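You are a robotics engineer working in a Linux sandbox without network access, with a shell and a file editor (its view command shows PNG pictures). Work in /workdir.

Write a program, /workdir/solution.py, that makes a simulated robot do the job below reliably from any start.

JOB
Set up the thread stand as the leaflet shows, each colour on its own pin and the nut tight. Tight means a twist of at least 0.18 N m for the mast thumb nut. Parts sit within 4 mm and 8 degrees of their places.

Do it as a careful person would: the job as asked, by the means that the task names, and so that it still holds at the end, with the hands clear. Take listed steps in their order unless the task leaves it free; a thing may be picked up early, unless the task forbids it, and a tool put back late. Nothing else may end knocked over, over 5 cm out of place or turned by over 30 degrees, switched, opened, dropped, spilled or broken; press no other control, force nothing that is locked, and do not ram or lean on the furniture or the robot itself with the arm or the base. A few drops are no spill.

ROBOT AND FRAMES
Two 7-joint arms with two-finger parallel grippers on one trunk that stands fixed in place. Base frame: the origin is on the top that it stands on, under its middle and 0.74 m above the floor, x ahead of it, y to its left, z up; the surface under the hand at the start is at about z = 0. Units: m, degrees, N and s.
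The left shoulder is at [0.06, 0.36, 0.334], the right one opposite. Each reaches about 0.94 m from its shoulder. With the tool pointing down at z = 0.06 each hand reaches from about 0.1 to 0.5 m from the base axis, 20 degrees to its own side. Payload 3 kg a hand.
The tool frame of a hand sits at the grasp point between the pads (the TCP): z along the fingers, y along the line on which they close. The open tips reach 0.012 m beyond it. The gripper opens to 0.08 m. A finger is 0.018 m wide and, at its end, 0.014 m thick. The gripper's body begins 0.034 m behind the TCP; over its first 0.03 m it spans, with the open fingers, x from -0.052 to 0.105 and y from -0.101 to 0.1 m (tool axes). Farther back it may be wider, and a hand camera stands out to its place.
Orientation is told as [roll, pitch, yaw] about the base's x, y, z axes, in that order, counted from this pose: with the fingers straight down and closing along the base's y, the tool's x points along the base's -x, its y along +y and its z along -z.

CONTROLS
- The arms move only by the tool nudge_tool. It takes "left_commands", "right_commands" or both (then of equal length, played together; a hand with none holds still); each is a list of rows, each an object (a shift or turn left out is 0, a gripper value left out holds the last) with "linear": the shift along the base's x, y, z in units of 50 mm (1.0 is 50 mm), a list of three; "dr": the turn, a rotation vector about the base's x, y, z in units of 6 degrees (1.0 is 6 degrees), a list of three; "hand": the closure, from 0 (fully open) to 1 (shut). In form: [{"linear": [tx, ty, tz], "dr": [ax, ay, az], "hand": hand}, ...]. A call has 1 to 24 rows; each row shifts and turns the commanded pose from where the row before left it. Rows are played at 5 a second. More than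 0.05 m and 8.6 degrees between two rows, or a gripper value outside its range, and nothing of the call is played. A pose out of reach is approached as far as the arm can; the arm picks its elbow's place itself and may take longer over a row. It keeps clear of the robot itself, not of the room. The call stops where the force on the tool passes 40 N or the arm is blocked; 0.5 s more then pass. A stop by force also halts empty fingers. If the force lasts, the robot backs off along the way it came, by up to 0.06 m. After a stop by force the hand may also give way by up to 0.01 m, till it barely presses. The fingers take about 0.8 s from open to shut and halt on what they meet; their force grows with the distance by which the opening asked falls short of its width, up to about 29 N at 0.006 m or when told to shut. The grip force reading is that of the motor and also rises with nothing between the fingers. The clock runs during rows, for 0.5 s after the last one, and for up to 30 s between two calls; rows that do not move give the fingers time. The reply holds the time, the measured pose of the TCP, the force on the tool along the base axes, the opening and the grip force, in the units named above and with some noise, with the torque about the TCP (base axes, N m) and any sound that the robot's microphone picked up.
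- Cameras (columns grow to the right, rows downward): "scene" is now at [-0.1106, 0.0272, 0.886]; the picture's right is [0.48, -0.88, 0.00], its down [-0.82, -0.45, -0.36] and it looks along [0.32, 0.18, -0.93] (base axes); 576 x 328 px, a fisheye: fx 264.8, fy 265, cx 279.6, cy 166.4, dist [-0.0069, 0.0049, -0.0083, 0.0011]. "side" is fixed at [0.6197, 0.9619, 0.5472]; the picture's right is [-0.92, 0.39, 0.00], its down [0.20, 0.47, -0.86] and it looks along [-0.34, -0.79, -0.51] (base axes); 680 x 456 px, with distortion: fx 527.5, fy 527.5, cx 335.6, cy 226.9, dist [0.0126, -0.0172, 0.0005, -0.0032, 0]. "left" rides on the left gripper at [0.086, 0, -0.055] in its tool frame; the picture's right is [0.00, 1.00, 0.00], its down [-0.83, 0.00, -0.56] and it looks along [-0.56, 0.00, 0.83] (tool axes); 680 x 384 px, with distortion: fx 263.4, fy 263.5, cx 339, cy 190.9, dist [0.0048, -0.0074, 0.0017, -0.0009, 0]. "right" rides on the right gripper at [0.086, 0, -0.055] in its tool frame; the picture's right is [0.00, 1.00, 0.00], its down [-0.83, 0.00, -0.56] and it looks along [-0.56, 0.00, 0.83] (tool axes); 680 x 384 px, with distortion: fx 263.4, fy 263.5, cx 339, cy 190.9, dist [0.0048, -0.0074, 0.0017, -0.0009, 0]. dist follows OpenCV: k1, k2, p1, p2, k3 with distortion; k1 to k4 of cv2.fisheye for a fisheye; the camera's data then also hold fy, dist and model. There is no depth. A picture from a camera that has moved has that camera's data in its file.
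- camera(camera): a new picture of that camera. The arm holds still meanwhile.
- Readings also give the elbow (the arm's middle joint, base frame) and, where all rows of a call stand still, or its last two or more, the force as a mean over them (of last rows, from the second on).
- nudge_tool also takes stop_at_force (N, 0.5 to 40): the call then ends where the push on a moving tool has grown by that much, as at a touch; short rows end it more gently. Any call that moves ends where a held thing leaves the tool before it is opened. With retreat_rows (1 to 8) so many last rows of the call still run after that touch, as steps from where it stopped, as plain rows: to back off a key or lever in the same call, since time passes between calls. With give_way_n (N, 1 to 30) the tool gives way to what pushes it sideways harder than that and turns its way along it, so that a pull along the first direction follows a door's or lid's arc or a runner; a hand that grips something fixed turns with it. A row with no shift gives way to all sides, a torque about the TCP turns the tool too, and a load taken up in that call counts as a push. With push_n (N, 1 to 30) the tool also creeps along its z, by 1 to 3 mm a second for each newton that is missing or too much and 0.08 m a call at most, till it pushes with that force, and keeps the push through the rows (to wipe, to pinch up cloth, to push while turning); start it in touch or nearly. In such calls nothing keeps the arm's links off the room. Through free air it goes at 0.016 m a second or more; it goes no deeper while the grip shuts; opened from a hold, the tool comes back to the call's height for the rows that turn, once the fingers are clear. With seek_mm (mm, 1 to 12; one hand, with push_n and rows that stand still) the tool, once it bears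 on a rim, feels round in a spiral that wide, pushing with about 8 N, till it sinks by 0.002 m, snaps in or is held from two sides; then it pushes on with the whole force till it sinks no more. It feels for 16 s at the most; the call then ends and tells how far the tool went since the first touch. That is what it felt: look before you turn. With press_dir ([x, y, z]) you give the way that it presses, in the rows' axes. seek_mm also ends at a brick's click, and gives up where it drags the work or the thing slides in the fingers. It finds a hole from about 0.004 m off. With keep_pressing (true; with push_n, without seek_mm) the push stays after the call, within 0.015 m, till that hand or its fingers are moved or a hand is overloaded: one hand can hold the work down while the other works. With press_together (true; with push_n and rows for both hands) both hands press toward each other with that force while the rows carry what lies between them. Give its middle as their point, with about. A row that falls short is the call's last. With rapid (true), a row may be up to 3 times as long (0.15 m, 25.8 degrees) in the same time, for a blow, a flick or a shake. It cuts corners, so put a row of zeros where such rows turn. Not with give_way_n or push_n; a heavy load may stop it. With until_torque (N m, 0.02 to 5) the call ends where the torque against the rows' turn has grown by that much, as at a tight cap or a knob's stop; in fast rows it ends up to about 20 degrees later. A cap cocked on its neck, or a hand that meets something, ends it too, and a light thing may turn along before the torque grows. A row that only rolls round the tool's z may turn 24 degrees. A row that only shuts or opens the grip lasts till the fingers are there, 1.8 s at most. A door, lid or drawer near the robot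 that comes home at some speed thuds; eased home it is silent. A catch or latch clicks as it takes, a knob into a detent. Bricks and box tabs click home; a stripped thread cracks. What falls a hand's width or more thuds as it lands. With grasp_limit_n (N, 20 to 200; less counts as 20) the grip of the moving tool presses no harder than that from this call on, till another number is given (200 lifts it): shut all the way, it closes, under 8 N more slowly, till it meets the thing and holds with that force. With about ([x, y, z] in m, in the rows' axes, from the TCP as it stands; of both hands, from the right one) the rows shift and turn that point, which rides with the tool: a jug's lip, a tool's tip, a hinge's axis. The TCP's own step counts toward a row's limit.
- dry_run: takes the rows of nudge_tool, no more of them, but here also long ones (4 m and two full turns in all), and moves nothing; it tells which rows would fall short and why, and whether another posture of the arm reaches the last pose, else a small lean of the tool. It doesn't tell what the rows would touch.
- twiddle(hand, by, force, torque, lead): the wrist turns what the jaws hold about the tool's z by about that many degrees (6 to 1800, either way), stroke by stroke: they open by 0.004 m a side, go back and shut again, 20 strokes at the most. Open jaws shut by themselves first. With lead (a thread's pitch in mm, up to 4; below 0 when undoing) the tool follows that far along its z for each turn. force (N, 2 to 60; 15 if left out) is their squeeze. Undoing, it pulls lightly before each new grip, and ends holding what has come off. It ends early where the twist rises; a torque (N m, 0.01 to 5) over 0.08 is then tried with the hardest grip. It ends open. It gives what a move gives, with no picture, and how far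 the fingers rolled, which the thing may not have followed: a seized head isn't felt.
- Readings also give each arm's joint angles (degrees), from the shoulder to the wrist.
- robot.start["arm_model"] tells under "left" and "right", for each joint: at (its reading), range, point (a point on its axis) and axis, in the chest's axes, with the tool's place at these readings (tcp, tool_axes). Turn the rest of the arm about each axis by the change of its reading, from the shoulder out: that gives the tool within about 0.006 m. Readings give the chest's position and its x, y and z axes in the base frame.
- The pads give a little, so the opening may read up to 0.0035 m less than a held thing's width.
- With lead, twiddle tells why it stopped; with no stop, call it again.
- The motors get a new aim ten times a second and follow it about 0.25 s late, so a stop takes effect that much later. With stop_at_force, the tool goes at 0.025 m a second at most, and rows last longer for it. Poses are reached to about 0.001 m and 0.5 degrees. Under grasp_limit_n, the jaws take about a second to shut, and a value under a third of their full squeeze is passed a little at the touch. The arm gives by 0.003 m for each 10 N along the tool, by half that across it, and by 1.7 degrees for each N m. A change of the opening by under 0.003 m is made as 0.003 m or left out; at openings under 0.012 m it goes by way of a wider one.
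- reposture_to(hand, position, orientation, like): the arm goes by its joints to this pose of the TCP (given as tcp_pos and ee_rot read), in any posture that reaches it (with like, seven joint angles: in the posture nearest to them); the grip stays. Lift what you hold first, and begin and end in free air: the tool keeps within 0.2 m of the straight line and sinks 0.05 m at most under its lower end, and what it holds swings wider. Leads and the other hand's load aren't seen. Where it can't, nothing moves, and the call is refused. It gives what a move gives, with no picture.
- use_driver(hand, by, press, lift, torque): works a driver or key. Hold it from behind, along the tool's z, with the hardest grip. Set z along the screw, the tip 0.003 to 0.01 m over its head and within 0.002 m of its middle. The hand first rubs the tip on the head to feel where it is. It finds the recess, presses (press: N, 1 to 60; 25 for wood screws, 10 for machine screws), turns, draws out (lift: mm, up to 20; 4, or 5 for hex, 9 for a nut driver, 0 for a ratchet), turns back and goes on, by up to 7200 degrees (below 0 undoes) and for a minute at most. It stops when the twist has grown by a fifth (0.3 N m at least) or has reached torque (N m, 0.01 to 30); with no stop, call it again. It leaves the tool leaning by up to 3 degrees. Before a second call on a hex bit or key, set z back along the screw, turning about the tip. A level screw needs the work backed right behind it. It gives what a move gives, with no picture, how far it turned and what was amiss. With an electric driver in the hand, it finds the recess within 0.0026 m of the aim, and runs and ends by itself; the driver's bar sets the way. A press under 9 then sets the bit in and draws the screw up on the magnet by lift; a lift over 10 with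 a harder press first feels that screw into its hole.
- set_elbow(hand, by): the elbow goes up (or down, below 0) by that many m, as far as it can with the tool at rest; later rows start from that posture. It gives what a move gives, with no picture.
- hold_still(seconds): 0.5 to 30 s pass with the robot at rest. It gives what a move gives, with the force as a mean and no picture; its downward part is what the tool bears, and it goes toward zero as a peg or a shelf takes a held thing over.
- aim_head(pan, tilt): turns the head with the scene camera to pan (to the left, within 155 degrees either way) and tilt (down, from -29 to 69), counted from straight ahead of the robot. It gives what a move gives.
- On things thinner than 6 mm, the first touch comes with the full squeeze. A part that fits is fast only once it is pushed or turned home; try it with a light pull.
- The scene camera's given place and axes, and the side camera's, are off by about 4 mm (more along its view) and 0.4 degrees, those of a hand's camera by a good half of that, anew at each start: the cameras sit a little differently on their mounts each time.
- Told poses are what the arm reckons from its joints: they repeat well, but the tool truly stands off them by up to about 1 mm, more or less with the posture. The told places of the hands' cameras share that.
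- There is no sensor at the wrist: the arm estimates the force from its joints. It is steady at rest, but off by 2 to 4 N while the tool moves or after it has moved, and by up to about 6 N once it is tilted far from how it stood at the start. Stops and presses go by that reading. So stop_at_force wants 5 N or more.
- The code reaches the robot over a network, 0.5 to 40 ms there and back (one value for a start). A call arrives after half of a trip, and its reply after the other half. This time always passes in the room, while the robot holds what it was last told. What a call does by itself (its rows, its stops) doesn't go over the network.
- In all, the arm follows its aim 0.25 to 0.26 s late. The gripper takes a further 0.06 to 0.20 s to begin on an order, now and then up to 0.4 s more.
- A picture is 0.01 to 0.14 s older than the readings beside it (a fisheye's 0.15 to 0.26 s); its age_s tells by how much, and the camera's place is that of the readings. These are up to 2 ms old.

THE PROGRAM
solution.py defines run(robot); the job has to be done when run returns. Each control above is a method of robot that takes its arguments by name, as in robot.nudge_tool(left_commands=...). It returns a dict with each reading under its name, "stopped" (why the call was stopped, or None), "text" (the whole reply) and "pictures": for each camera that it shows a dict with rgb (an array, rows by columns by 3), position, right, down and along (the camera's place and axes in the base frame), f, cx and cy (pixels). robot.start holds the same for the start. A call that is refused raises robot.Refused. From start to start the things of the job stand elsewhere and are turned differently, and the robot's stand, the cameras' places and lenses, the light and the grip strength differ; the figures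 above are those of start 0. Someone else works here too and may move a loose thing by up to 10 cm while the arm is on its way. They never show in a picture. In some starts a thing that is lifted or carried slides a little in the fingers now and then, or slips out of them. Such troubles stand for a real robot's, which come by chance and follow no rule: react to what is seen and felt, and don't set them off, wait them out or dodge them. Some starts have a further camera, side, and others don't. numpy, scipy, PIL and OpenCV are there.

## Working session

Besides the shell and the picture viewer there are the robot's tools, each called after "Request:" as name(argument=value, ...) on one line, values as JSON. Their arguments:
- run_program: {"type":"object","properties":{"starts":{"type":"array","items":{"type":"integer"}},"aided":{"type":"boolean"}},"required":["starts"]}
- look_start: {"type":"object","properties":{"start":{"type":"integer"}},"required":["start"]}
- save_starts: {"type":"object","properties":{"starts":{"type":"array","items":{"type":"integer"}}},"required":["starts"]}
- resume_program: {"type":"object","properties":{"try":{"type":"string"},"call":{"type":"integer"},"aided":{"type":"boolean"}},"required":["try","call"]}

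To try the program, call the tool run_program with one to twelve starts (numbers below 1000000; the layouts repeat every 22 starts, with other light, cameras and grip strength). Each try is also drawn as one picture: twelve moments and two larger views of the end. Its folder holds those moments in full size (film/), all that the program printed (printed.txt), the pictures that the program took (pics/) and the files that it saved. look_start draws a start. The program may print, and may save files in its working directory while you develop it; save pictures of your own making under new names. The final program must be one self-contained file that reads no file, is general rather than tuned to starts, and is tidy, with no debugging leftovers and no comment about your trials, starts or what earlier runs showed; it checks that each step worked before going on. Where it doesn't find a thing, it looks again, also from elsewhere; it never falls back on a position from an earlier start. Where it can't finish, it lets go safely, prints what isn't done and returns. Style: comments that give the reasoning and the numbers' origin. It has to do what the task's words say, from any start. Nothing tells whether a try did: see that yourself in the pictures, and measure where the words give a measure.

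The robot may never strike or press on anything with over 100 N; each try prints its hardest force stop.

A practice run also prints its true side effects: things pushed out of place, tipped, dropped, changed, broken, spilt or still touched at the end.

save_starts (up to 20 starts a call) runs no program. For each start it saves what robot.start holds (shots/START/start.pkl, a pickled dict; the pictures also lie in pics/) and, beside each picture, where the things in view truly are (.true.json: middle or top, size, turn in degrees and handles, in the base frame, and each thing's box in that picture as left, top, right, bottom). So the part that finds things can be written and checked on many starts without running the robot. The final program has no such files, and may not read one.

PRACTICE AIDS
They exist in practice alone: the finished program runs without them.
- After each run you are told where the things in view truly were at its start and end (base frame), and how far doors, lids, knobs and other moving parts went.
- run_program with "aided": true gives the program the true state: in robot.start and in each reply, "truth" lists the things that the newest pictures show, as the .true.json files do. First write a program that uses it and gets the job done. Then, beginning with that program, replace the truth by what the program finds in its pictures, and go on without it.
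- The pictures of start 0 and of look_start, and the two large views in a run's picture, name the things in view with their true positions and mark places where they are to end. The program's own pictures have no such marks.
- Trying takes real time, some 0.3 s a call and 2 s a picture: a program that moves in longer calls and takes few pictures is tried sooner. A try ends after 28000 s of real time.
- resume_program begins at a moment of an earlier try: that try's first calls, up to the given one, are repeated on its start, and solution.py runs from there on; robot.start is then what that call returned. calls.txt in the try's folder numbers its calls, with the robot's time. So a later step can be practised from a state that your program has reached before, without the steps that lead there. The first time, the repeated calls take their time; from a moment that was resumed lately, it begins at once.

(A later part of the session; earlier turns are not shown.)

```bash
cd /workdir; cat > truth.py <<'E'
import json,glob
def truth(s):
    seen={}
    for f in glob.glob(f'shots/{s}/pics/*.true.json'):
        for t in json.load(open(f))['things']:
            seen[(t['name'],tuple(t['centre']))]=t
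    return sorted(seen.values(),key=lambda t:t['name'])
if __name__=='__main__':
    import pickle
    for s in range(24):
        d=pickle.load(open(f'shots/{s}/start.pkl','rb'))
        print('==',s,d['left_tcp_pos'],d['right_tcp_pos'],d['arm_model']['left']['point'][0],d['chest position'],list(d['pictures']))
        last=None;line=''
        for t in truth(s):
            if t['name']!=last:
                line+=' | '+t['name'].split()[-1]; last=t['name']
            c=t['centre']; line+=f" ({c[0]*1000:.0f},{c[1]*1000:.0f}"+(f",{t['yaw']:.0f}d" if t['name'].split()[-1] in('base','arm','mast') else '')+')'
        print(line)
E
python3 truth.py; python3 -c "
from truth import *
S={}
for s in range(40):
  for t in truth(s): S.setdefault(t['name'],set()).add((tuple(t['size']),tuple(t['foot_top_z']),t['tilt']))
for k,v in S.items(): print(k,v)
"
```

```text
== 0 [0.4224, 0.3163, 0.3404] [0.5674, -0.1022, 0.2851] [0.06, 0.36, 0.0] [0.0, -0.0, 0.3338] ['scene', 'right', 'left', 'side']
 | holder (420,-10) (415,-90) (466,-197) (485,-60) | pad (229,-7) (253,-100) (138,-190) (340,-12) | cone (345,332) (296,424) (252,338) (403,424) | mast (483,-145,-90d) | arm (321,522,-4d) (324,572,-4d) | base (348,154,-89d)
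== 1 [0.5509, 0.0993, 0.3186] [0.6944, -0.3597, 0.2407] [0.06, 0.36, 0.0] [-0.0001, 0.0, 0.3341] ['scene', 'right', 'left', 'side']
 | holder (420,-110) (404,-207) (415,-285) (485,-102) | pad (181,-103) (341,-293) (181,-280) (321,-140) | cone (463,315) (183,302) (260,238) (374,231) | mast (483,-245,-90d) | arm (323,424,-2d) (324,474,-2d) | base (355,50,-90d)
== 2 [0.5164, 0.0028, 0.3534] [0.3829, -0.4681, 0.3586] [0.06, 0.36, 0.0] [0.0, -0.0001, 0.334] ['scene', 'right', 'left', 'side']
 | holder (479,-395) (415,-290) (387,-358) (469,-195) | pad (253,-212) (232,-300) (222,-390) (339,-243) | cone (446,107) (185,220) (246,126) (383,193) | mast (483,-345,-90d) | arm (320,310,0d) (320,360,0d) | base (355,-50,-90d)
== 3 [0.5773, -0.0605, 0.3332] [0.4082, -0.4961, 0.3153] [0.06, 0.36, 0.0] [-0.0001, 0.0001, 0.334] ['scene', 'right', 'left', 'side']
 | holder (420,-210) (426,-331) (437,-403) (485,-260) | pad (253,-212) (220,-299) (212,-398) (340,-212) | cone (376,242) (263,218) (117,118) (450,109) | mast (483,-345,-90d) | arm (320,310,0d) (320,360,0d) | base (355,-50,-90d)
== 4 [0.5126, 0.3435, 0.3434] [0.475, -0.0957, 0.3741] [0.06, 0.36, 0.0] [-0.0001, 0.0001, 0.3341] ['scene', 'right', 'left', 'side']
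 | holder (420,-10) (415,-90) (450,-193) (485,-60) | pad (220,-1) (343,-95) (148,-191) (340,-12) | cone (345,338) (271,444) (251,340) (380,428) | mast (483,-145,-90d) | arm (312,527,-1d) (313,577,-1d) | base (417,143,-91d)
== 5 [0.5415, 0.1425, 0.3134] [0.5814, -0.3646, 0.277] [0.06, 0.36, 0.0] [0.0001, 0.0001, 0.3341] ['scene', 'right', 'left', 'side']
 | holder (420,-110) (411,-210) (461,-291) (485,-160) | pad (253,-112) (253,-200) (140,-221) (340,-112) | cone (357,222) (237,321) (273,236) (357,318) | mast (483,-245,-90d) | arm (320,410,0d) (320,460,0d) | base (355,50,-90d)
== 6 [0.4843, 0.0287, 0.3234] [0.4966, -0.3724, 0.3275] [0.06, 0.36, 0.0] [0.0001, -0.0002, 0.3339] ['scene', 'right', 'left', 'side']
 | holder (420,-160) (459,-230) (431,-309) (340,-344) | pad (168,-212) (253,-250) (253,-338) (340,-162) | cone (357,172) (132,241) (264,194) (444,197) | mast (483,-295,-90d) | arm (320,360,0d) (320,410,0d) | base (356,-4,-91d)
== 7 [0.5889, -0.0704, 0.2765] [0.3962, -0.4805, 0.3758] [0.06, 0.36, 0.0] [0.0, 0.0001, 0.334] ['scene', 'right', 'left', 'side']
 | holder (420,-310) (415,-390) (474,-509) (485,-360) | pad (253,-312) (253,-400) (157,-465) (340,-312) | cone (455,98) (145,149) (138,22) (357,118) | mast (483,-445,-90d) | arm (320,210,0d) (320,260,0d) | base (384,-145,-88d)
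== 8 [0.556, -0.0615, 0.287] [0.4472, -0.4645, 0.3457] [0.06, 0.36, 0.0] [0.0, -0.0, 0.3339] ['scene', 'right', 'left', 'side']
 | holder (420,-310) (415,-390) (451,-503) (485,-360) | pad (253,-312) (253,-400) (140,-520) (340,-312) | cone (394,9) (263,118) (141,53) (440,136) | mast (483,-445,-90d) | arm (320,210,0d) (320,260,0d) | base (352,-145,-91d)
== 9 [0.5325, 0.3158, 0.2705] [0.5533, -0.2, 0.3102] [0.06, 0.36, 0.0] [-0.0, -0.0001, 0.3341] ['scene', 'right', 'left', 'side']
 | holder (420,-10) (415,-90) (415,-185) (335,-104) | pad (253,-12) (253,-100) (148,-216) (340,-12) | cone (375,306) (222,422) (276,321) (472,363) | mast (483,-145,-90d) | arm (325,509,-1d) (325,559,-1d) | base (369,149,-91d)
== 10 [0.5459, -0.0013, 0.2948] [0.3902, -0.4865, 0.3319] [0.06, 0.36, 0.0] [0.0002, 0.0001, 0.3339] ['scene', 'right', 'left', 'side']
 | holder (420,-210) (415,-290) (398,-375) (485,-260) | pad (253,-212) (217,-298) (253,-388) (337,-254) | cone (378,104) (257,240) (89,167) (482,201) | mast (483,-345,-90d) | arm (320,310,0d) (320,360,0d) | base (267,-55,180d)
== 11 [0.555, 0.0669, 0.3273] [0.5039, -0.3658, 0.2974] [0.06, 0.36, 0.0] [-0.0001, 0.0001, 0.334] ['scene', 'right', 'left', 'side']
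 | holder (420,-160) (404,-247) (396,-330) (485,-210) | pad (253,-162) (228,-241) (253,-338) (340,-162) | cone (429,163) (295,262) (157,186) (418,268) | mast (483,-295,-90d) | arm (320,360,0d) (320,410,0d) | base (412,-5,1d)
== 12 [0.6269, 0.095, 0.3016] [0.4431, -0.3493, 0.3625] [0.06, 0.36, 0.0] [0.0, 0.0002, 0.3341] ['scene', 'right', 'left', 'side']
 | holder (420,-110) (403,-198) (415,-285) (495,-119) | pad (213,-109) (282,-288) (139,-245) (340,-112) | cone (446,348) (250,362) (172,266) (445,256) | mast (483,-245,-90d) | arm (317,429,-3d) (319,479,-3d) | base (366,58,-91d)
== 13 [0.5328, 0.1226, 0.362] [0.583, -0.3806, 0.3318] [0.06, 0.36, 0.0] [-0.0001, -0.0, 0.3339] ['scene', 'right', 'left', 'side']
 | holder (420,-110) (394,-211) (444,-303) (494,-131) | pad (253,-112) (305,-197) (153,-245) (340,-112) | cone (470,209) (263,318) (306,212) (431,336) | mast (483,-245,-90d) | arm (320,410,0d) (320,460,0d) | base (355,50,-90d)
== 14 [0.5512, -0.0558, 0.3094] [0.3534, -0.391, 0.3756] [0.06, 0.36, 0.0] [-0.0002, -0.0001, 0.334] ['scene', 'right', 'left', 'side']
 | holder (471,-311) (415,-390) (410,-458) (485,-392) | pad (253,-312) (282,-416) (146,-515) (340,-312) | cone (391,9) (240,143) (169,16) (435,121) | mast (483,-445,-90d) | arm (320,210,0d) (320,260,0d) | base (376,-155,-91d)
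== 15 [0.5503, 0.3812, 0.3059] [0.5434, -0.1223, 0.3444] [0.06, 0.36, 0.0] [0.0, -0.0, 0.334] ['scene', 'right', 'left', 'side']
 | holder (420,-10) (397,-115) (415,-185) (498,-48) | pad (151,-12) (253,-100) (146,-162) (340,-12) | cone (408,310) (231,424) (304,324) (424,423) | mast (483,-145,-90d) | arm (320,510,0d) (320,560,0d) | base (355,150,-90d)
== 16 [0.6144, -0.0044, 0.321] [0.3974, -0.5132, 0.3561] [0.06, 0.36, 0.0] [-0.0001, -0.0002, 0.334] ['scene', 'right', 'left', 'side']
 | holder (420,-310) (386,-418) (478,-505) (490,-371) | pad (253,-312) (253,-400) (169,-501) (335,-304) | cone (420,18) (280,99) (107,21) (449,135) | mast (483,-445,-90d) | arm (320,210,0d) (320,260,0d) | base (355,-150,-90d)
== 17 [0.552, 0.0932, 0.3422] [0.5272, -0.3189, 0.3094] [0.06, 0.36, 0.0] [0.0001, 0.0001, 0.3339] ['scene', 'right', 'left', 'side']
 | holder (420,-110) (375,-203) (415,-285) (485,-160) | pad (253,-112) (291,-255) (166,-248) (340,-112) | cone (360,234) (245,345) (234,237) (405,323) | mast (483,-245,-90d) | arm (323,421,0d) (323,471,0d) | base (347,51,-86d)
== 18 [0.5569, -0.056, 0.3236] [0.3684, -0.3702, 0.3184] [0.06, 0.36, 0.0] [-0.0002, -0.0001, 0.3341] ['scene', 'right', 'left', 'side']
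 | holder (358,-200) (377,-294) (332,-398) (440,-400) | pad (108,-205) (209,-217) (185,-384) (290,-212) | cone (391,139) (108,222) (87,118) (322,245) | mast (433,-345,-90d) | arm (270,310,0d) (270,360,0d) | base (290,-46,-92d)
== 19 [0.5556, 0.1816, 0.3368] [0.459, -0.3381, 0.3103] [0.06, 0.36, 0.0] [-0.0, 0.0, 0.3338] ['scene', 'right', 'left', 'side']
 | holder (420,-160) (391,-241) (439,-348) (496,-200) | pad (253,-162) (214,-239) (225,-366) (340,-162) | cone (391,155) (263,268) (134,191) (439,294) | mast (483,-295,-90d) | arm (320,360,0d) (320,410,0d) | base (355,0,-90d)
== 20 [0.4423, 0.3434, 0.3157] [0.5976, -0.0878, 0.3394] [0.06, 0.36, 0.0] [0.0001, 0.0002, 0.3341] ['scene', 'right', 'left', 'side']
 | holder (376,-15) (424,-74) (437,-200) (485,-60) | pad (217,-14) (253,-100) (137,-227) (343,-177) | cone (456,373) (232,422) (258,336) (354,440) | mast (483,-145,-90d) | arm (330,519,-5d) (334,569,-5d) | base (343,148,-91d)
== 21 [0.5294, -0.0042, 0.3583] [0.4636, -0.5001, 0.326] [0.06, 0.36, 0.0] [-0.0001, 0.0001, 0.334] ['scene', 'right', 'left', 'side']
 | holder (465,-229) (415,-290) (473,-393) (302,-437) | pad (253,-212) (256,-288) (202,-379) (340,-212) | cone (376,118) (263,218) (117,190) (426,208) | mast (483,-345,-90d) | arm (320,310,0d) (320,360,0d) | base (355,-45,-89d)
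== 22 [0.5588, 0.3426, 0.2978] [0.5606, -0.1447, 0.3687] [0.06, 0.36, 0.0] [-0.0001, -0.0001, 0.3338] ['scene', 'right', 'left', 'side']
 | holder (420,-10) (415,-90) (466,-197) (485,-60) | pad (229,-7) (253,-100) (138,-190) (340,-12) | cone (345,332) (296,424) (252,338) (402,424) | mast (483,-145,-90d) | arm (321,522,-4d) (324,572,-4d) | base (348,154,-88d)
== 23 [0.6155, 0.1688, 0.2687] [0.5731, -0.3601, 0.2687] [0.06, 0.36, 0.0] [-0.0, 0.0, 0.3339] ['scene', 'right', 'left', 'side']
 | holder (420,-110) (404,-207) (415,-285) (485,-102) | pad (181,-103) (341,-293) (181,-280) (321,-140) | cone (463,315) (183,302) (260,238) (374,231) | mast (483,-245,-90d) | arm (323,424,-2d) (324,474,-2d) | base (355,50,-90d)
cone holder {((0.043, 0.043, 0.05), (0.008, 0.058), 0), ((0.043, 0.043, 0.05), (0.0, 0.061), 18)}
cone pad {((0.058, 0.058, 0.01), (0.0, 0.01), 0), ((0.058, 0.058, 0.01), (-0.002, 0.027), 16), ((0.058, 0.058, 0.01), (0.008, 0.018), 0), ((0.058, 0.058, 0.01), (-0.001, 0.022), 11), ((0.058, 0.058, 0.01), (-0.002, 0.027), 15)}
overlock cone {((0.062, 0.062, 0.118), (0.008, 0.126), 0), ((0.062, 0.062, 0.118), (0.0, 0.118), 0), ((0.062, 0.062, 0.118), (-0.002, 0.128), 9)}
square mast {((0.014, 0.014, 0.22), (0.008, 0.229), 0)}
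thread guide arm {((0.188, 0.02, 0.006), (0.015, 0.021), 0)}
thread stand base {((0.2, 0.2, 0.09), (0.0, 0.09), 0)}
```

View /workdir/shots/0/pics/000_side.png

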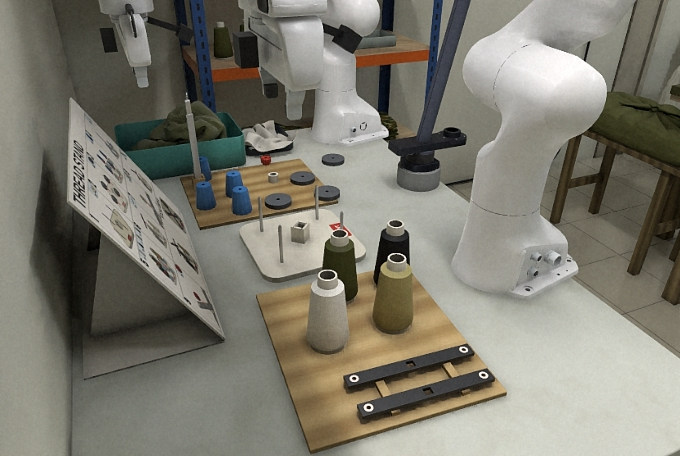

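```bash
mkdir -p /workdir/dev; cd /workdir; cat > dev/base.py <<'E'
import numpy as np, cv2, pickle
from scipy.spatial.transform import Rotation as Rot
R0=np.diag([-1.,1,-1])
def ori(yaw=0,pitch=0,roll=0): return Rot.from_euler('xyz',[roll,pitch,yaw],degrees=True).as_matrix()@R0
class H:
    def __init__(s,robot): s.r=robot; s.last=robot.start; s.n=0
    def pose(s,h):
        return np.array(s.last[h+'_tcp_pos']), Rot.from_euler('xyz',s.last[h+'_ee_rot'],degrees=True).as_matrix()@R0
    def go(s,h,p=None,R=None,hand=None,step=0.04,still=0,**kw):
        p0,Rr=s.pose(h)
        d=np.zeros(3) if p is None else np.array(p)-p0
        rv=np.zeros(3) if R is None else Rot.from_matrix(R@Rr.T).as_rotvec(degrees=True)
        n=max(1,int(np.ceil(max(np.linalg.norm(d)/step,np.linalg.norm(rv)/8))))
        row={'linear':list(d/n/0.05),'dr':list(rv/n/6)}
        if hand is not None: row['hand']=hand
        rows=[row]*n+[{}]*still
        for i in range(0,len(rows),24):
            s.last=s.r.nudge_tool(**{h+'_commands':rows[i:i+24]},**kw)
            if s.last['stopped']: print('STOP',s.last['stopped']); break
        return s.last
    def look(s,c,name=None):
        s.last=s.r.camera(camera=c)
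        p=s.last['pictures'][c]
        if name: pickle.dump((p,s.last.get('truth')),open(name+'.pkl','wb'))
        return p
    def say(s,h,tag=''):
        l=s.last
        print(tag,l['time_s'],l[h+'_tcp_pos'],l[h+'_ee_rot'],'F',l[h+'_ft_force'],'T',l[h+'_wrist_torque'],'gap',l[h+'_finger_gap'],l[h+'_grasp_force'],l['stopped'])
E
cat dev/base.py > solution.py; cat >> solution.py <<'E'
def run(robot):
    h=H(robot)
    tr=robot.start['truth']
    print(type(tr)); print(tr)
    things=tr['things'] if isinstance(tr,dict) else tr
    b=[t for t in things if 'base' in t['name']][0]['centre']
    h.go('right',[0.35,-0.45,0.35],ori())
    print(h.last['text']); print(h.last.keys(), h.last['pictures'].keys())
    h.go('left',[0.42,b[1],0.27],ori(0,-20)); h.say('left'); h.look('left','a1')
    h.go('left',[0.47,b[1]-0.08,0.16],ori(0,-25)); h.say('left');h.look('left','a2')
    h.go('left',[0.47,b[1]+0.08,0.16],ori(0,-25)); h.say('left');h.look('left','a3')
    h.go('left',[0.53,b[1]+0.08,0.25],ori(0,-25)); h.say('left');h.look('left','a4')
    h.go('left',[0.53,b[1]-0.08,0.25],ori(0,-25)); h.say('left');h.look('left','a5')
    h.go('left',[b[0],b[1],0.15],ori(0,0)); h.say('left');h.look('left','a6')
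    print(h.last['text']); print(h.last['truth'])
    h.go('left',[b[0],b[1],0.25],ori(0,0))
    h.go('left',[0.35,0.42,0.22],ori(0,0)); h.say('left');h.look('left','a7')
    h.go('left',[0.33,0.55,0.08],ori(0,0)); h.say('left');h.look('left','a8')
    h.go('right',[0.3,-0.1,0.3],ori()); 
    h.go('right',[0.3,-0.1,0.12],ori()); h.look('right','a9'); print(h.last['truth'])
    h.go('right',[0.4,-0.145,0.26],ori()); h.look('right','a10'); print(h.last['truth'])
    h.last=robot.aim_head(pan=0,tilt=60); print(h.last['text'], h.last['pictures'].keys())
E
```

```text
(no output)
```

Request:
run_program(starts=[0], aided=true)

```text
start 0: the program crashed; ended at 4 s after 3 calls; force stops 0; side effects: none; picture: runs/003_start0/film.png
truly, at the start (base frame, m): thread stand base middle [0.348, 0.154, 0.045], turned -89.0 degrees; cone pad middle [0.229, -0.007, 0.013], turned 28.0 degrees; cone holder middle [0.42, -0.01, 0.033], turned -90.0 degrees; overlock cone middle [0.345, 0.332, 0.067], turned -94.0 degrees; cone pad middle [0.253, -0.1, 0.013], turned -90.0 degrees; cone holder middle [0.415, -0.09, 0.033], turned -90.0 degrees; overlock cone middle [0.296, 0.424, 0.067], turned 9.0 degrees; cone pad middle [0.138, -0.19, 0.005], turned -128.0 degrees; cone holder middle [0.466, -0.197, 0.033], turned -143.0 degrees; overlock cone middle [0.252, 0.338, 0.067], turned -94.0 degrees; cone pad middle [0.34, -0.012, 0.013], turned -90.0 degrees; cone holder middle [0.485, -0.06, 0.033], turned -90.0 degrees; overlock cone middle [0.403, 0.424, 0.067], turned -72.0 degrees; square mast middle [0.483, -0.145, 0.118], turned -90.0 degrees; thread guide arm middle [0.321, 0.522, 0.018], turned -4.0 degrees; thread guide arm middle [0.324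, 0.572, 0.018], turned -4.0 degrees
truly, at the end (base frame, m): thread stand base middle [0.348, 0.154, 0.045], turned -89.0 degrees; cone pad middle [0.229, -0.007, 0.013], turned 28.0 degrees; cone holder middle [0.42, -0.01, 0.033], turned -90.0 degrees; overlock cone middle [0.345, 0.332, 0.067], turned -94.0 degrees; cone pad middle [0.253, -0.1, 0.013], turned -90.0 degrees; cone holder middle [0.415, -0.09, 0.033], turned -90.0 degrees; overlock cone middle [0.296, 0.424, 0.067], turned 9.0 degrees; cone pad middle [0.138, -0.19, 0.005], turned -128.0 degrees; cone holder middle [0.466, -0.197, 0.033], turned -143.0 degrees; overlock cone middle [0.252, 0.338, 0.067], turned -94.0 degrees; cone pad middle [0.34, -0.012, 0.013], turned -90.0 degrees; cone holder middle [0.485, -0.06, 0.033], turned -90.0 degrees; overlock cone middle [0.403, 0.424, 0.067], turned -72.0 degrees; square mast middle [0.483, -0.145, 0.118], turned -90.0 degrees; thread guide arm middle [0.321, 0.522, 0.018], turned -4.0 degrees; thread guide arm middle [0.324, 0.572, 0.018], turned -4.0 degrees
': [0.483, -0.145, 0.118], 'size': [0.014, 0.014, 0.22], 'yaw': -90.0, 'tilt': 0, 'foot_top_z': [0.008, 0.229]}, {'name': 'thread guide arm', 'centre': [0.321, 0.522, 0.018], 'size': [0.188, 0.02, 0.006], 'yaw': -4.0, 'tilt': 0, 'foot_top_z': [0.015, 0.021]}, {'name': 'thread guide arm', 'centre': [0.324, 0.572, 0.018], 'size': [0.188, 0.02, 0.006], 'yaw': -4.0, 'tilt': 0, 'foot_top_z': [0.015, 0.021]}]
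time_s: 2.9
left_tcp_pos: [0.4224, 0.3161, 0.3404]
left_ee_rot: [0.1, 0.1, 0.1]
left_ft_force: [-0.1, 0.5, -0.8]
left_wrist_torque: [-0.06, -0.04, -0.06]
left_finger_gap: 0.08
left_grasp_force: 0.0
left_joint angles: [5.9, -33.1, 0.9, 149.4, 0.5, 63.8, 6.6]
left_elbow: [-0.043, 0.3689, 0.6439]
right_tcp_pos: [0.3493, -0.4497, 0.3499]
right_ee_rot: [0.1, -0.1, 0.0]
right_ft_force: [-1.9, -0.2, -1.3]
right_wrist_torque: [-0.05, -0.36, 0.07]
right_finger_gap: 0.08
right_grasp_force: 0.1
right_joint angles: [2.2, -48.9, -16.8, 156.5, -13.1, 71.6, -4.8]
right_elbow: [-0.1251, -0.391, 0.6009]
right joints allow a turn about the tool's z of: [190.0, -250.0]
chest position: [0.0, -0.0, 0.3338]
chest axes: [[1.0, -0.0001, 0.0], [0.0001, 1.0, 0.0], [0.0, 0.0, 1.0]]
head pan, tilt: [28.9, 68.8]
dict_keys(['stopped', 'text', 'time_s', 'left_tcp_pos', 'left_ee_rot', 'left_ft_force', 'left_wrist_torque', 'left_finger_gap', 'left_grasp_force', 'left_joint angles', 'left_elbow', 'right_tcp_pos', 'right_ee_rot', 'right_ft_force', 'right_wrist_torque', 'right_finger_gap', 'right_grasp_force', 'right_joint angles', 'right_elbow', "right joints allow a turn about the tool's z of", 'chest position', 'chest axes', 'head pan, tilt', 'truth', 'pictures']) dict_keys([])
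 4.4 [0.4197, 0.1541, 0.2702] [0.4, -20.0, -0.1] F [1.7, 0.7, 0.6] T [-0.01, 0.13, -0.11] gap 0.08 0.1 None
Traceback (most recent call last):
  File "solution.py", line 38, in run
    h.go('left',[0.47,b[1]-0.08,0.16],ori(0,-25)); h.say('left');h.look('left','a2')
    ~~~~^^^^^^^^^^^^^^^^^^^^^^^^^^^^^^^^^^^^^^^^^
  File "solution.py", line 10, in go
    p0,Rr=s.pose(h)
          ~~~~~~^^^
  File "solution.py", line 8, in pose
    return np.array(s.last[h+'_tcp_pos']), Rot.from_euler('xyz',s.last[h+'_ee_rot'],degrees=True).as_matrix()@R0
                    ~~~~~~^^^^^^^^^^^^^^
KeyError: 'left_tcp_pos'
```

```bash
cd /workdir; python3 - <<'E'
for f in ['dev/base.py','solution.py']:
    s=open(f).read()
    s=s.replace("""        s.last=s.r.camera(camera=c)
        p=s.last['pictures'][c]
        if name: pickle.dump((p,s.last.get('truth')),open(name+'.pkl','wb'))""","""        s.cam=s.r.camera(camera=c)
        p=s.cam['pictures'][c]
        if name: pickle.dump((p,s.cam.get('truth')),open(name+'.pkl','wb'))""")
    s=s.replace("print(type(tr)); print(tr)","").replace("print(h.last['text']); print(h.last['truth'])","print(h.cam['text'],h.cam.keys())").replace("print(h.last['truth'])","print([t for t in h.cam['truth'] if 'cone' not in t['name']])").replace("print(h.last['text']); print(h.last.keys(), h.last['pictures'].keys())","")
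    open(f,'w').write(s)
E
```

```text
(no output)
```

Request:
run_program(starts=[0], aided=true)

```text
start 0: the program ran to its end; ended at 23 s after 24 calls; force stops 0; side effects: none; picture: runs/004_start0/film.png
truly, at the start (base frame, m): thread stand base middle [0.348, 0.154, 0.045], turned -89.0 degrees; cone pad middle [0.229, -0.007, 0.013], turned 28.0 degrees; cone holder middle [0.42, -0.01, 0.033], turned -90.0 degrees; overlock cone middle [0.345, 0.332, 0.067], turned -94.0 degrees; cone pad middle [0.253, -0.1, 0.013], turned -90.0 degrees; cone holder middle [0.415, -0.09, 0.033], turned -90.0 degrees; overlock cone middle [0.296, 0.424, 0.067], turned 9.0 degrees; cone pad middle [0.138, -0.19, 0.005], turned -128.0 degrees; cone holder middle [0.466, -0.197, 0.033], turned -143.0 degrees; overlock cone middle [0.252, 0.338, 0.067], turned -94.0 degrees; cone pad middle [0.34, -0.012, 0.013], turned -90.0 degrees; cone holder middle [0.485, -0.06, 0.033], turned -90.0 degrees; overlock cone middle [0.403, 0.424, 0.067], turned -72.0 degrees; square mast middle [0.483, -0.145, 0.118], turned -90.0 degrees; thread guide arm middle [0.321, 0.522, 0.018], turned -4.0 degrees; thread guide arm middle [0.324, 0.572, 0.018], turned -4.0 degrees
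truly, at the end (base frame, m): thread stand base middle [0.348, 0.154, 0.045], turned -89.0 degrees; cone pad middle [0.229, -0.007, 0.013], turned 28.0 degrees; cone holder middle [0.42, -0.01, 0.033], turned -90.0 degrees; overlock cone middle [0.345, 0.332, 0.067], turned -94.0 degrees; cone pad middle [0.253, -0.1, 0.013], turned -90.0 degrees; cone holder middle [0.415, -0.09, 0.033], turned -90.0 degrees; overlock cone middle [0.296, 0.424, 0.067], turned 9.0 degrees; cone pad middle [0.138, -0.19, 0.005], turned -128.0 degrees; cone holder middle [0.466, -0.197, 0.033], turned -143.0 degrees; overlock cone middle [0.252, 0.338, 0.067], turned -94.0 degrees; cone pad middle [0.34, -0.012, 0.013], turned -90.0 degrees; cone holder middle [0.485, -0.06, 0.033], turned -90.0 degrees; overlock cone middle [0.403, 0.424, 0.067], turned -72.0 degrees; square mast middle [0.483, -0.145, 0.118], turned -90.0 degrees; thread guide arm middle [0.321, 0.522, 0.018], turned -4.0 degrees; thread guide arm middle [0.324, 0.572, 0.018], turned -4.0 degrees
7 [0.5293, 0.2327, 0.2503] [0.1, -24.7, 0.0] F [1.7, 0.6, -0.8] T [-0.06, -0.08, -0.06] gap 0.08 0.1 None
 10.1 [0.5304, 0.0737, 0.2496] [0.4, -24.9, 0.1] F [1.1, 1.6, -1.3] T [-0.18, 0.0, -0.24] gap 0.08 0.1 None
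 11.8 [0.3478, 0.1548, 0.1496] [-0.6, -0.4, 0.0] F [0.0, 1.3, -0.8] T [-0.15, -0.16, -0.02] gap 0.08 0.1 None
taken dict_keys(['stopped', 'text', 'taken', 'truth', 'pictures'])
 14.9 [0.35, 0.4192, 0.2198] [-0.1, 0.3, -0.2] F [-1.1, -0.3, 0.4] T [0.02, -0.38, -0.03] gap 0.08 0.0 None
 16.5 [0.3304, 0.5504, 0.0803] [0.0, 0.0, 0.1] F [0.5, -0.8, 1.4] T [0.23, -0.16, -0.07] gap 0.08 0.1 None
[{'name': 'thread stand base', 'centre': [0.348, 0.154, 0.045], 'size': [0.2, 0.2, 0.09], 'yaw': -89.0, 'tilt': 0, 'foot_top_z': [0.0, 0.09]}, {'name': 'square mast', 'centre': [0.483, -0.145, 0.118], 'size': [0.014, 0.014, 0.22], 'yaw': -90.0, 'tilt': 0, 'foot_top_z': [0.008, 0.229]}, {'name': 'thread guide arm', 'centre': [0.321, 0.522, 0.018], 'size': [0.188, 0.02, 0.006], 'yaw': -4.0, 'tilt': 0, 'foot_top_z': [0.015, 0.021]}, {'name': 'thread guide arm', 'centre': [0.324, 0.572, 0.018], 'size': [0.188, 0.02, 0.006], 'yaw': -4.0, 'tilt': 0, 'foot_top_z': [0.015, 0.021]}]
[{'name': 'thread stand base', 'centre': [0.348, 0.154, 0.045], 'size': [0.2, 0.2, 0.09], 'yaw': -89.0, 'tilt': 0, 'foot_top_z': [0.0, 0.09]}, {'name': 'square mast', 'centre': [0.483, -0.145, 0.118], 'size': [0.014, 0.014, 0.22], 'yaw': -90.0, 'tilt': 0, 'foot_top_z': [0.008, 0.229]}, {'name': 'thread guide arm', 'centre': [0.321, 0.522, 0.018], 'size': [0.188, 0.02, 0.006], 'yaw': -4.0, 'tilt': 0, 'foot_top_z': [0.015, 0.021]}, {'name': 'thread guide arm', 'centre': [0.324, 0.572, 0.018], 'size': [0.188, 0.02, 0.006], 'yaw': -4.0, 'tilt': 0, 'foot_top_z': [0.015, 0.021]}]
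time_s: 23.2
left_tcp_pos: [0.3302, 0.5508, 0.0799]
left_ee_rot: [0.1, 0.0, 0.2]
left_ft_force: [0.6, -1.2, 1.3]
left_wrist_torque: [0.3, -0.21, -0.07]
left_finger_gap: 0.08
left_grasp_force: 0.0
left_joint angles: [-13.7, 1.3, -20.9, 167.9, 2.0, 10.9, -36.4]
left_elbow: [0.1351, 0.4089, 0.6478]
right_tcp_pos: [0.4, -0.1451, 0.2599]
right_ee_rot: [0.3, 0.0, 0.1]
right_ft_force: [-1.4, -0.8, -1.2]
right_wrist_torque: [-0.09, -0.27, 0.11]
right_finger_gap: 0.08
right_grasp_force: 0.1
right_joint angles: [14.4, -20.6, 18.0, 151.1, 8.7, 48.7, 25.5]
right_elbow: [0.0169, -0.3451, 0.6569]
chest position: [0.0, -0.0, 0.3338]
chest axes: [[1.0, 0.0, 0.0], [0.0, 1.0, 0.0], [0.0, 0.0, 1.0]]
head pan, tilt: [0.0, 60.0] dict_keys([])
```

```bash
cd /workdir; ls runs/004_start0 runs/004_start0/*/ ; cat runs/004_start0/calls.txt | cut -c1-200 | head -8; python3 -c "
import cv2,pickle,numpy as np
L=lambda n:cv2.resize(pickle.load(open(f'runs/004_start0/{n}.pkl','rb'))[0]['rgb'][::-1,::-1,::-1],None,fx=1.4,fy=1.4,interpolation=cv2.INTER_CUBIC)
cv2.imwrite('pics/l.png',np.vstack([np.hstack([L('a4'),L('a5')]),np.hstack([L('a3'),L('a2')])]))
cv2.imwrite('pics/m.png',np.vstack([np.hstack([L('a6'),L('a7')]),np.hstack([L('a8'),L('a9')]),np.hstack([L('a10'),L('a1')])]))
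"
```

```text
runs/004_start0:
a1.pkl
a10.pkl
a2.pkl
a3.pkl
a4.pkl
a5.pkl
a6.pkl
a7.pkl
a8.pkl
a9.pkl
calls.txt
film
film.png
pics
printed.txt
solution.py

runs/004_start0/film/:
00_0s.png
01_0s.png
02_6s.png
03_6s.png
04_6s.png
05_12s.png
06_12s.png
07_19s.png
08_19s.png
09_19s.png
10_23s.png
11_23s.png

runs/004_start0/pics/:
000_left.json
000_left.png
000_right.json
000_right.png
000_scene.json
000_scene.png
000_side.json
000_side.png
003_left.json
003_left.png
006_left.json
006_left.png
008_left.json
008_left.png
010_left.json
010_left.png
012_left.json
012_left.png
015_left.json
015_left.png
018_left.json
018_left.png
020_left.json
020_left.png
024_right.json
024_right.png
026_right.json
026_right.png
1 2.9 s nudge_tool
2 4.4 s nudge_tool
3 4.4 s camera
4 5.9 s nudge_tool
5 5.9 s camera
6 7.5 s nudge_tool
7 7.5 s camera
8 8.7 s nudge_tool
```

View /workdir/pics/l.png

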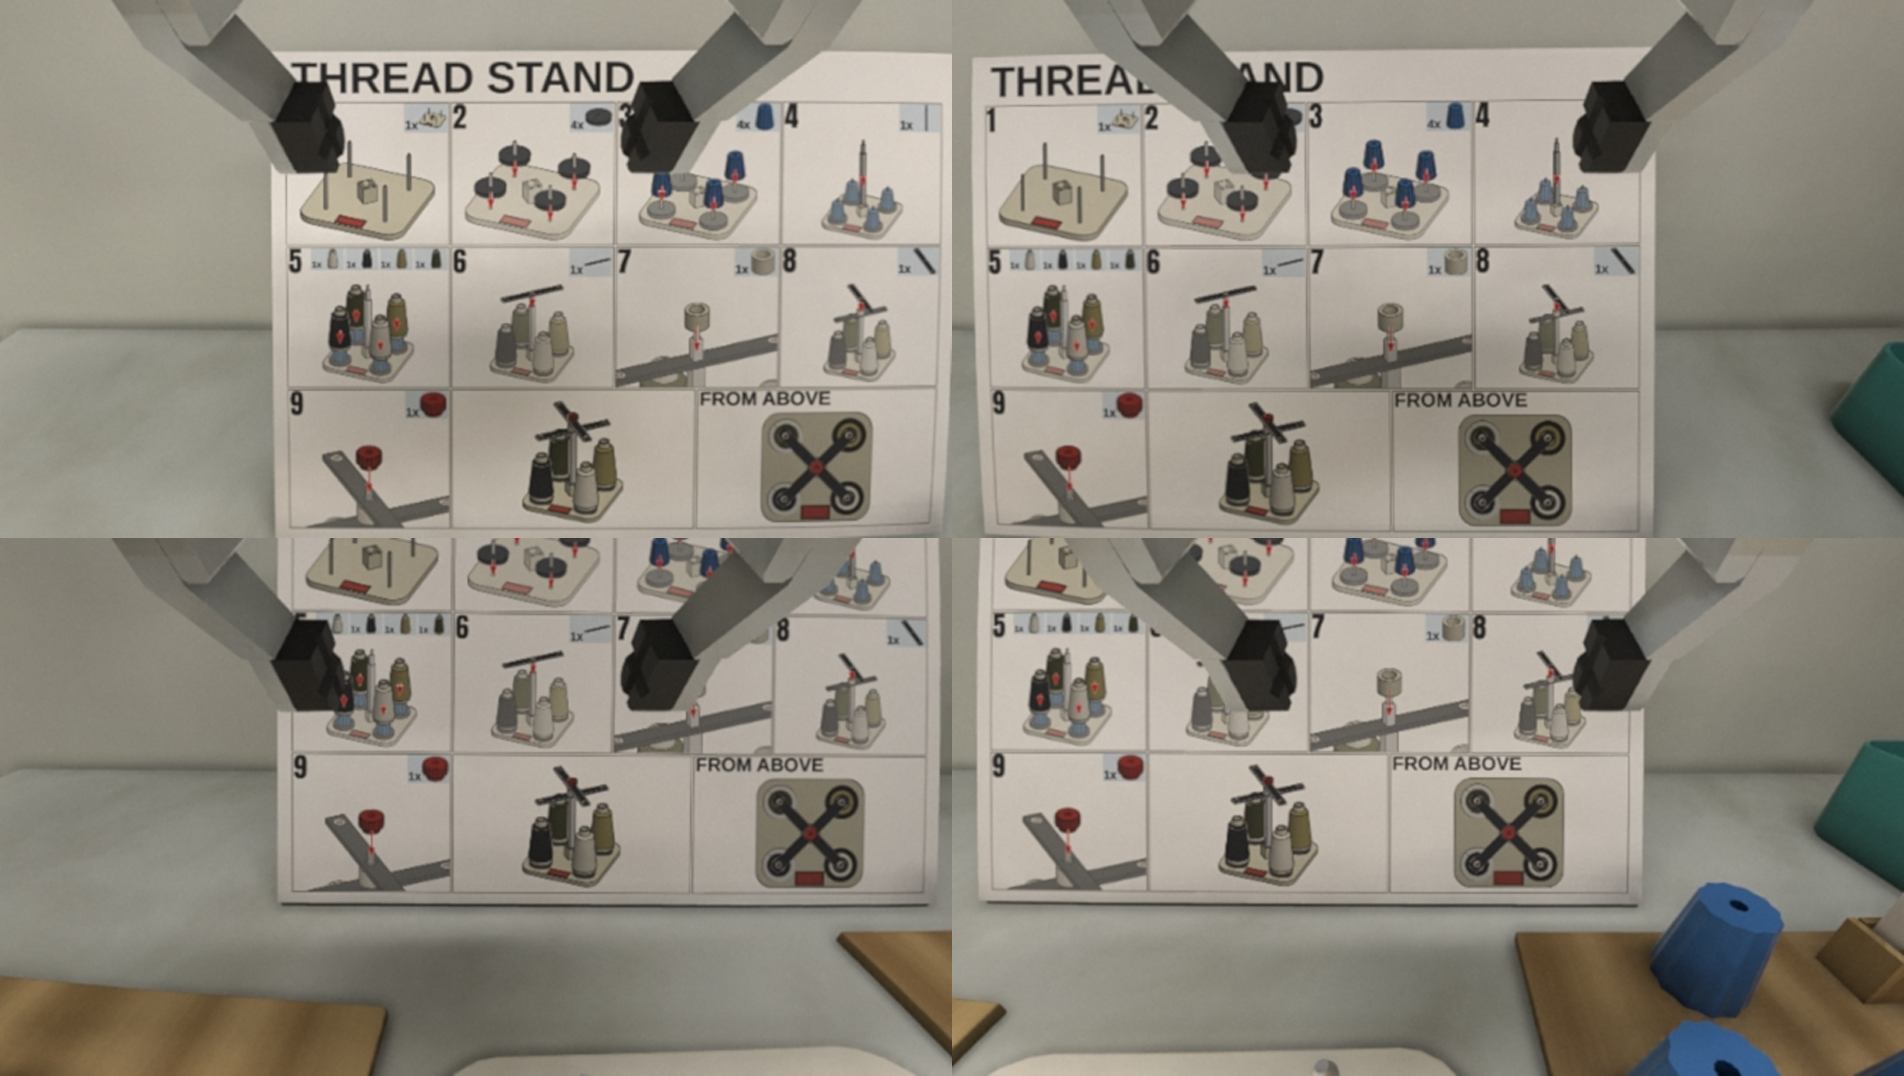

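View /workdir/pics/m.png

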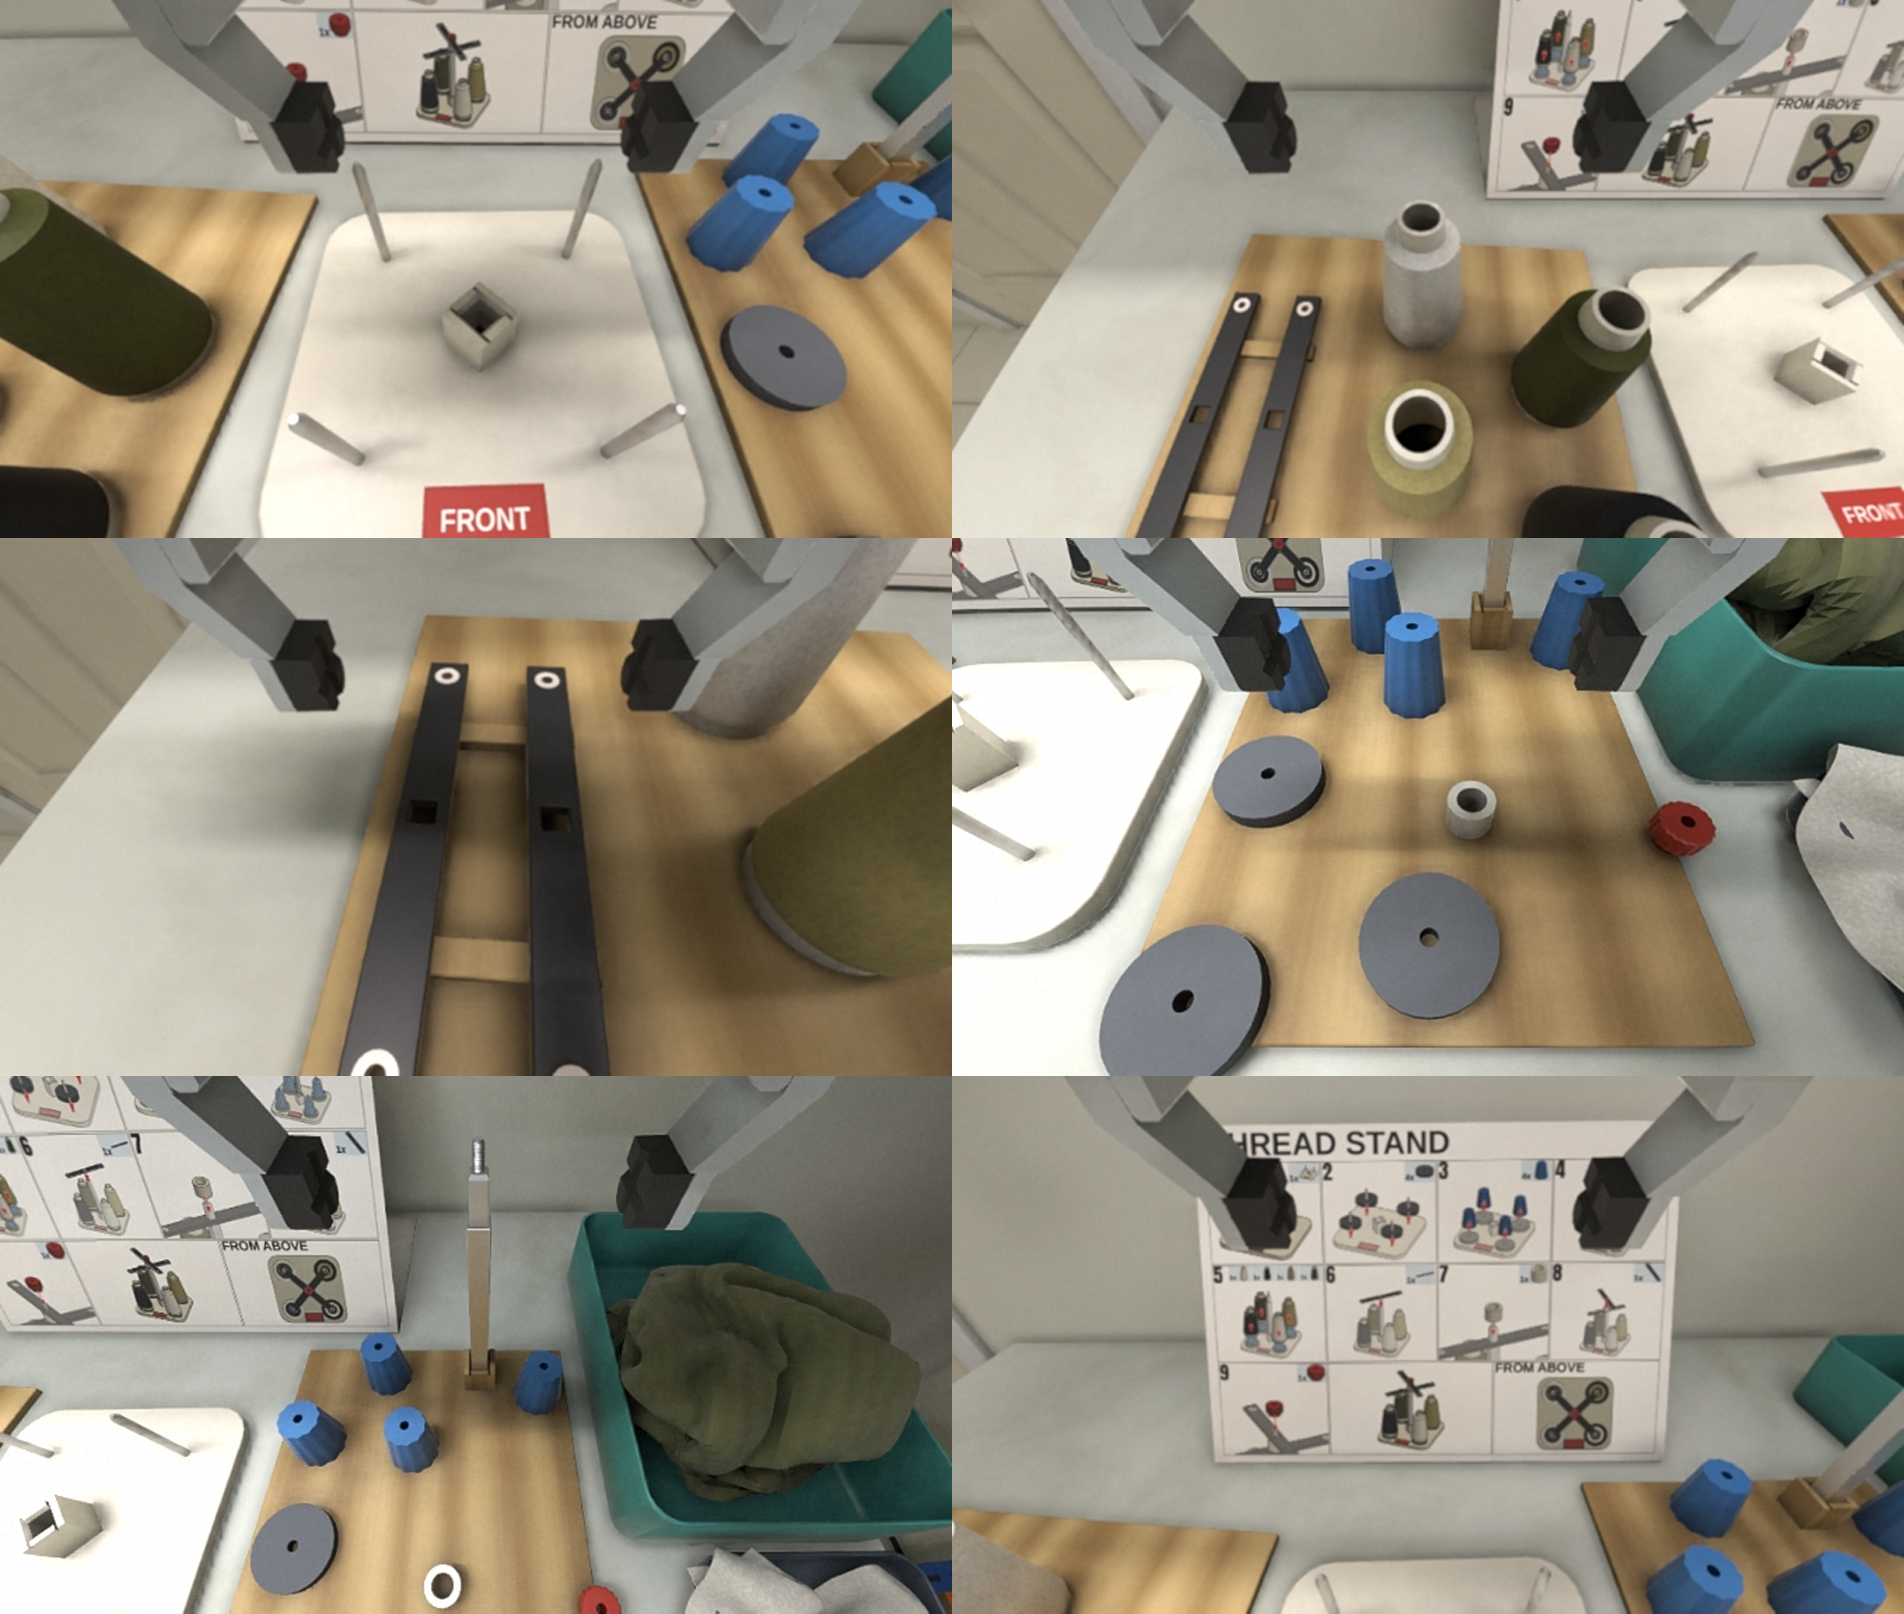

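```bash
cd /workdir; cat dev/base.py > solution.py; cat >> solution.py <<'E'
def run(robot):
    h=H(robot)
    b=np.array([0.348,0.154,0]); k=[0]
    def shot(a,p,R,name):
        h.go(a,p,R,still=2); h.look(a,name); h.say(a,name)
    def view(a,tgt,dist,elev,az,name):
        R=ori(az,-(90-elev-34.2))
        d=np.array([np.cos(np.radians(elev))*np.cos(np.radians(az)),np.cos(np.radians(elev))*np.sin(np.radians(az)),-np.sin(np.radians(elev))])
        p=np.array(tgt)-dist*d-R@[0.086,0,-0.055]
        shot(a,p,R,name)
    h.go('left',[0.35,0.5,0.35],ori())
    h.go('right',[0.33,-0.1,0.35],ori())
    for i,(az,el) in enumerate([(0,60),(0,90),(90,60),(45,60),(-45,60),(135,60)]):
        view('right',b+[0,0,0.03],0.24,el,az,f'rb{i}')
    view('right',b+[0,0,0.03],0.19,70,90,'rb6')
    view('right',b+[0,0,0.03],0.19,70,0,'rb7')
    shot('right',b+[0,0,0.112],ori(),'rb8')
    shot('right',b+[0.055,-0.055,0.112],ori(),'rb9')
    # small-step behaviour
    h.go('right',b+[0,-0.055,0.13],ori())
    for row in [{}, {'linear':[0.01,0,0]},{'linear':[0.01,0,0]},{'linear':[0.01,0,0]},{'linear':[-0.01,0,0]},{'linear':[-0.01,0,0]},{'linear':[-0.01,0,0]},{},{'dr':[0.1,0,0]},{'dr':[0.1,0,0]},{'dr':[-0.1,0,0]},{'dr':[-0.1,0,0]},{}]:
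        h.last=robot.nudge_tool(right_commands=[row]); h.say('right',str(row))
    h.go('right',[0.33,-0.09,0.13],ori())
    shot('right',[0.33,-0.09,0.04],ori(),'sp0')
    shot('right',[0.31,-0.1,0.06],ori(0,20),'sp1')
    shot('right',[0.30,-0.1,0.08],ori(),'sp2')
    shot('right',[0.41,-0.05,0.08],ori(),'ho0')
    shot('right',[0.33,-0.1,0.12],ori(),'sp3')
    shot('right',[0.30,-0.19,0.06],ori(0,0),'nu0')
    shot('right',[0.30,-0.19,0.12],ori(0,0),'nu1')
    h.go('right',[0.33,-0.145,0.26],ori())
    shot('right',[0.42,-0.145,0.22],ori(0,-40),'ma0')
    shot('right',[0.40,-0.145,0.26],ori(0,-20),'ma1')
    shot('right',[0.483,-0.145,0.255],ori(),'ma2')
    shot('right',[0.483,-0.145,0.255],ori(45),'ma3')
    shot('right',[0.483,-0.145,0.255],ori(90),'ma4')
    h.go('right',[0.35,-0.05,0.3],ori(),hand=0.7,still=3)
    h.look('right','f0')
    shot('left',[0.35,0.16,0.36],ori(-90,-50),'g0')
    h.go('right',[0.35,-0.05,0.3],ori(90),hand=0,still=3); h.look('left','g1')
    h.go('right',[0.35,-0.05,0.3],ori(90),hand=1,still=5); h.look('left','g2'); h.look('right','f1')
    r=robot.dry_run(right_commands=[{'linear':[-4.2,-9.3,-5.8],'dr':[0,0,-15]}]); print(r)
    r=robot.dry_run(right_commands=[{'linear':[0,0,-1]}]); print(r)
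E
```

```text
(no output)
```

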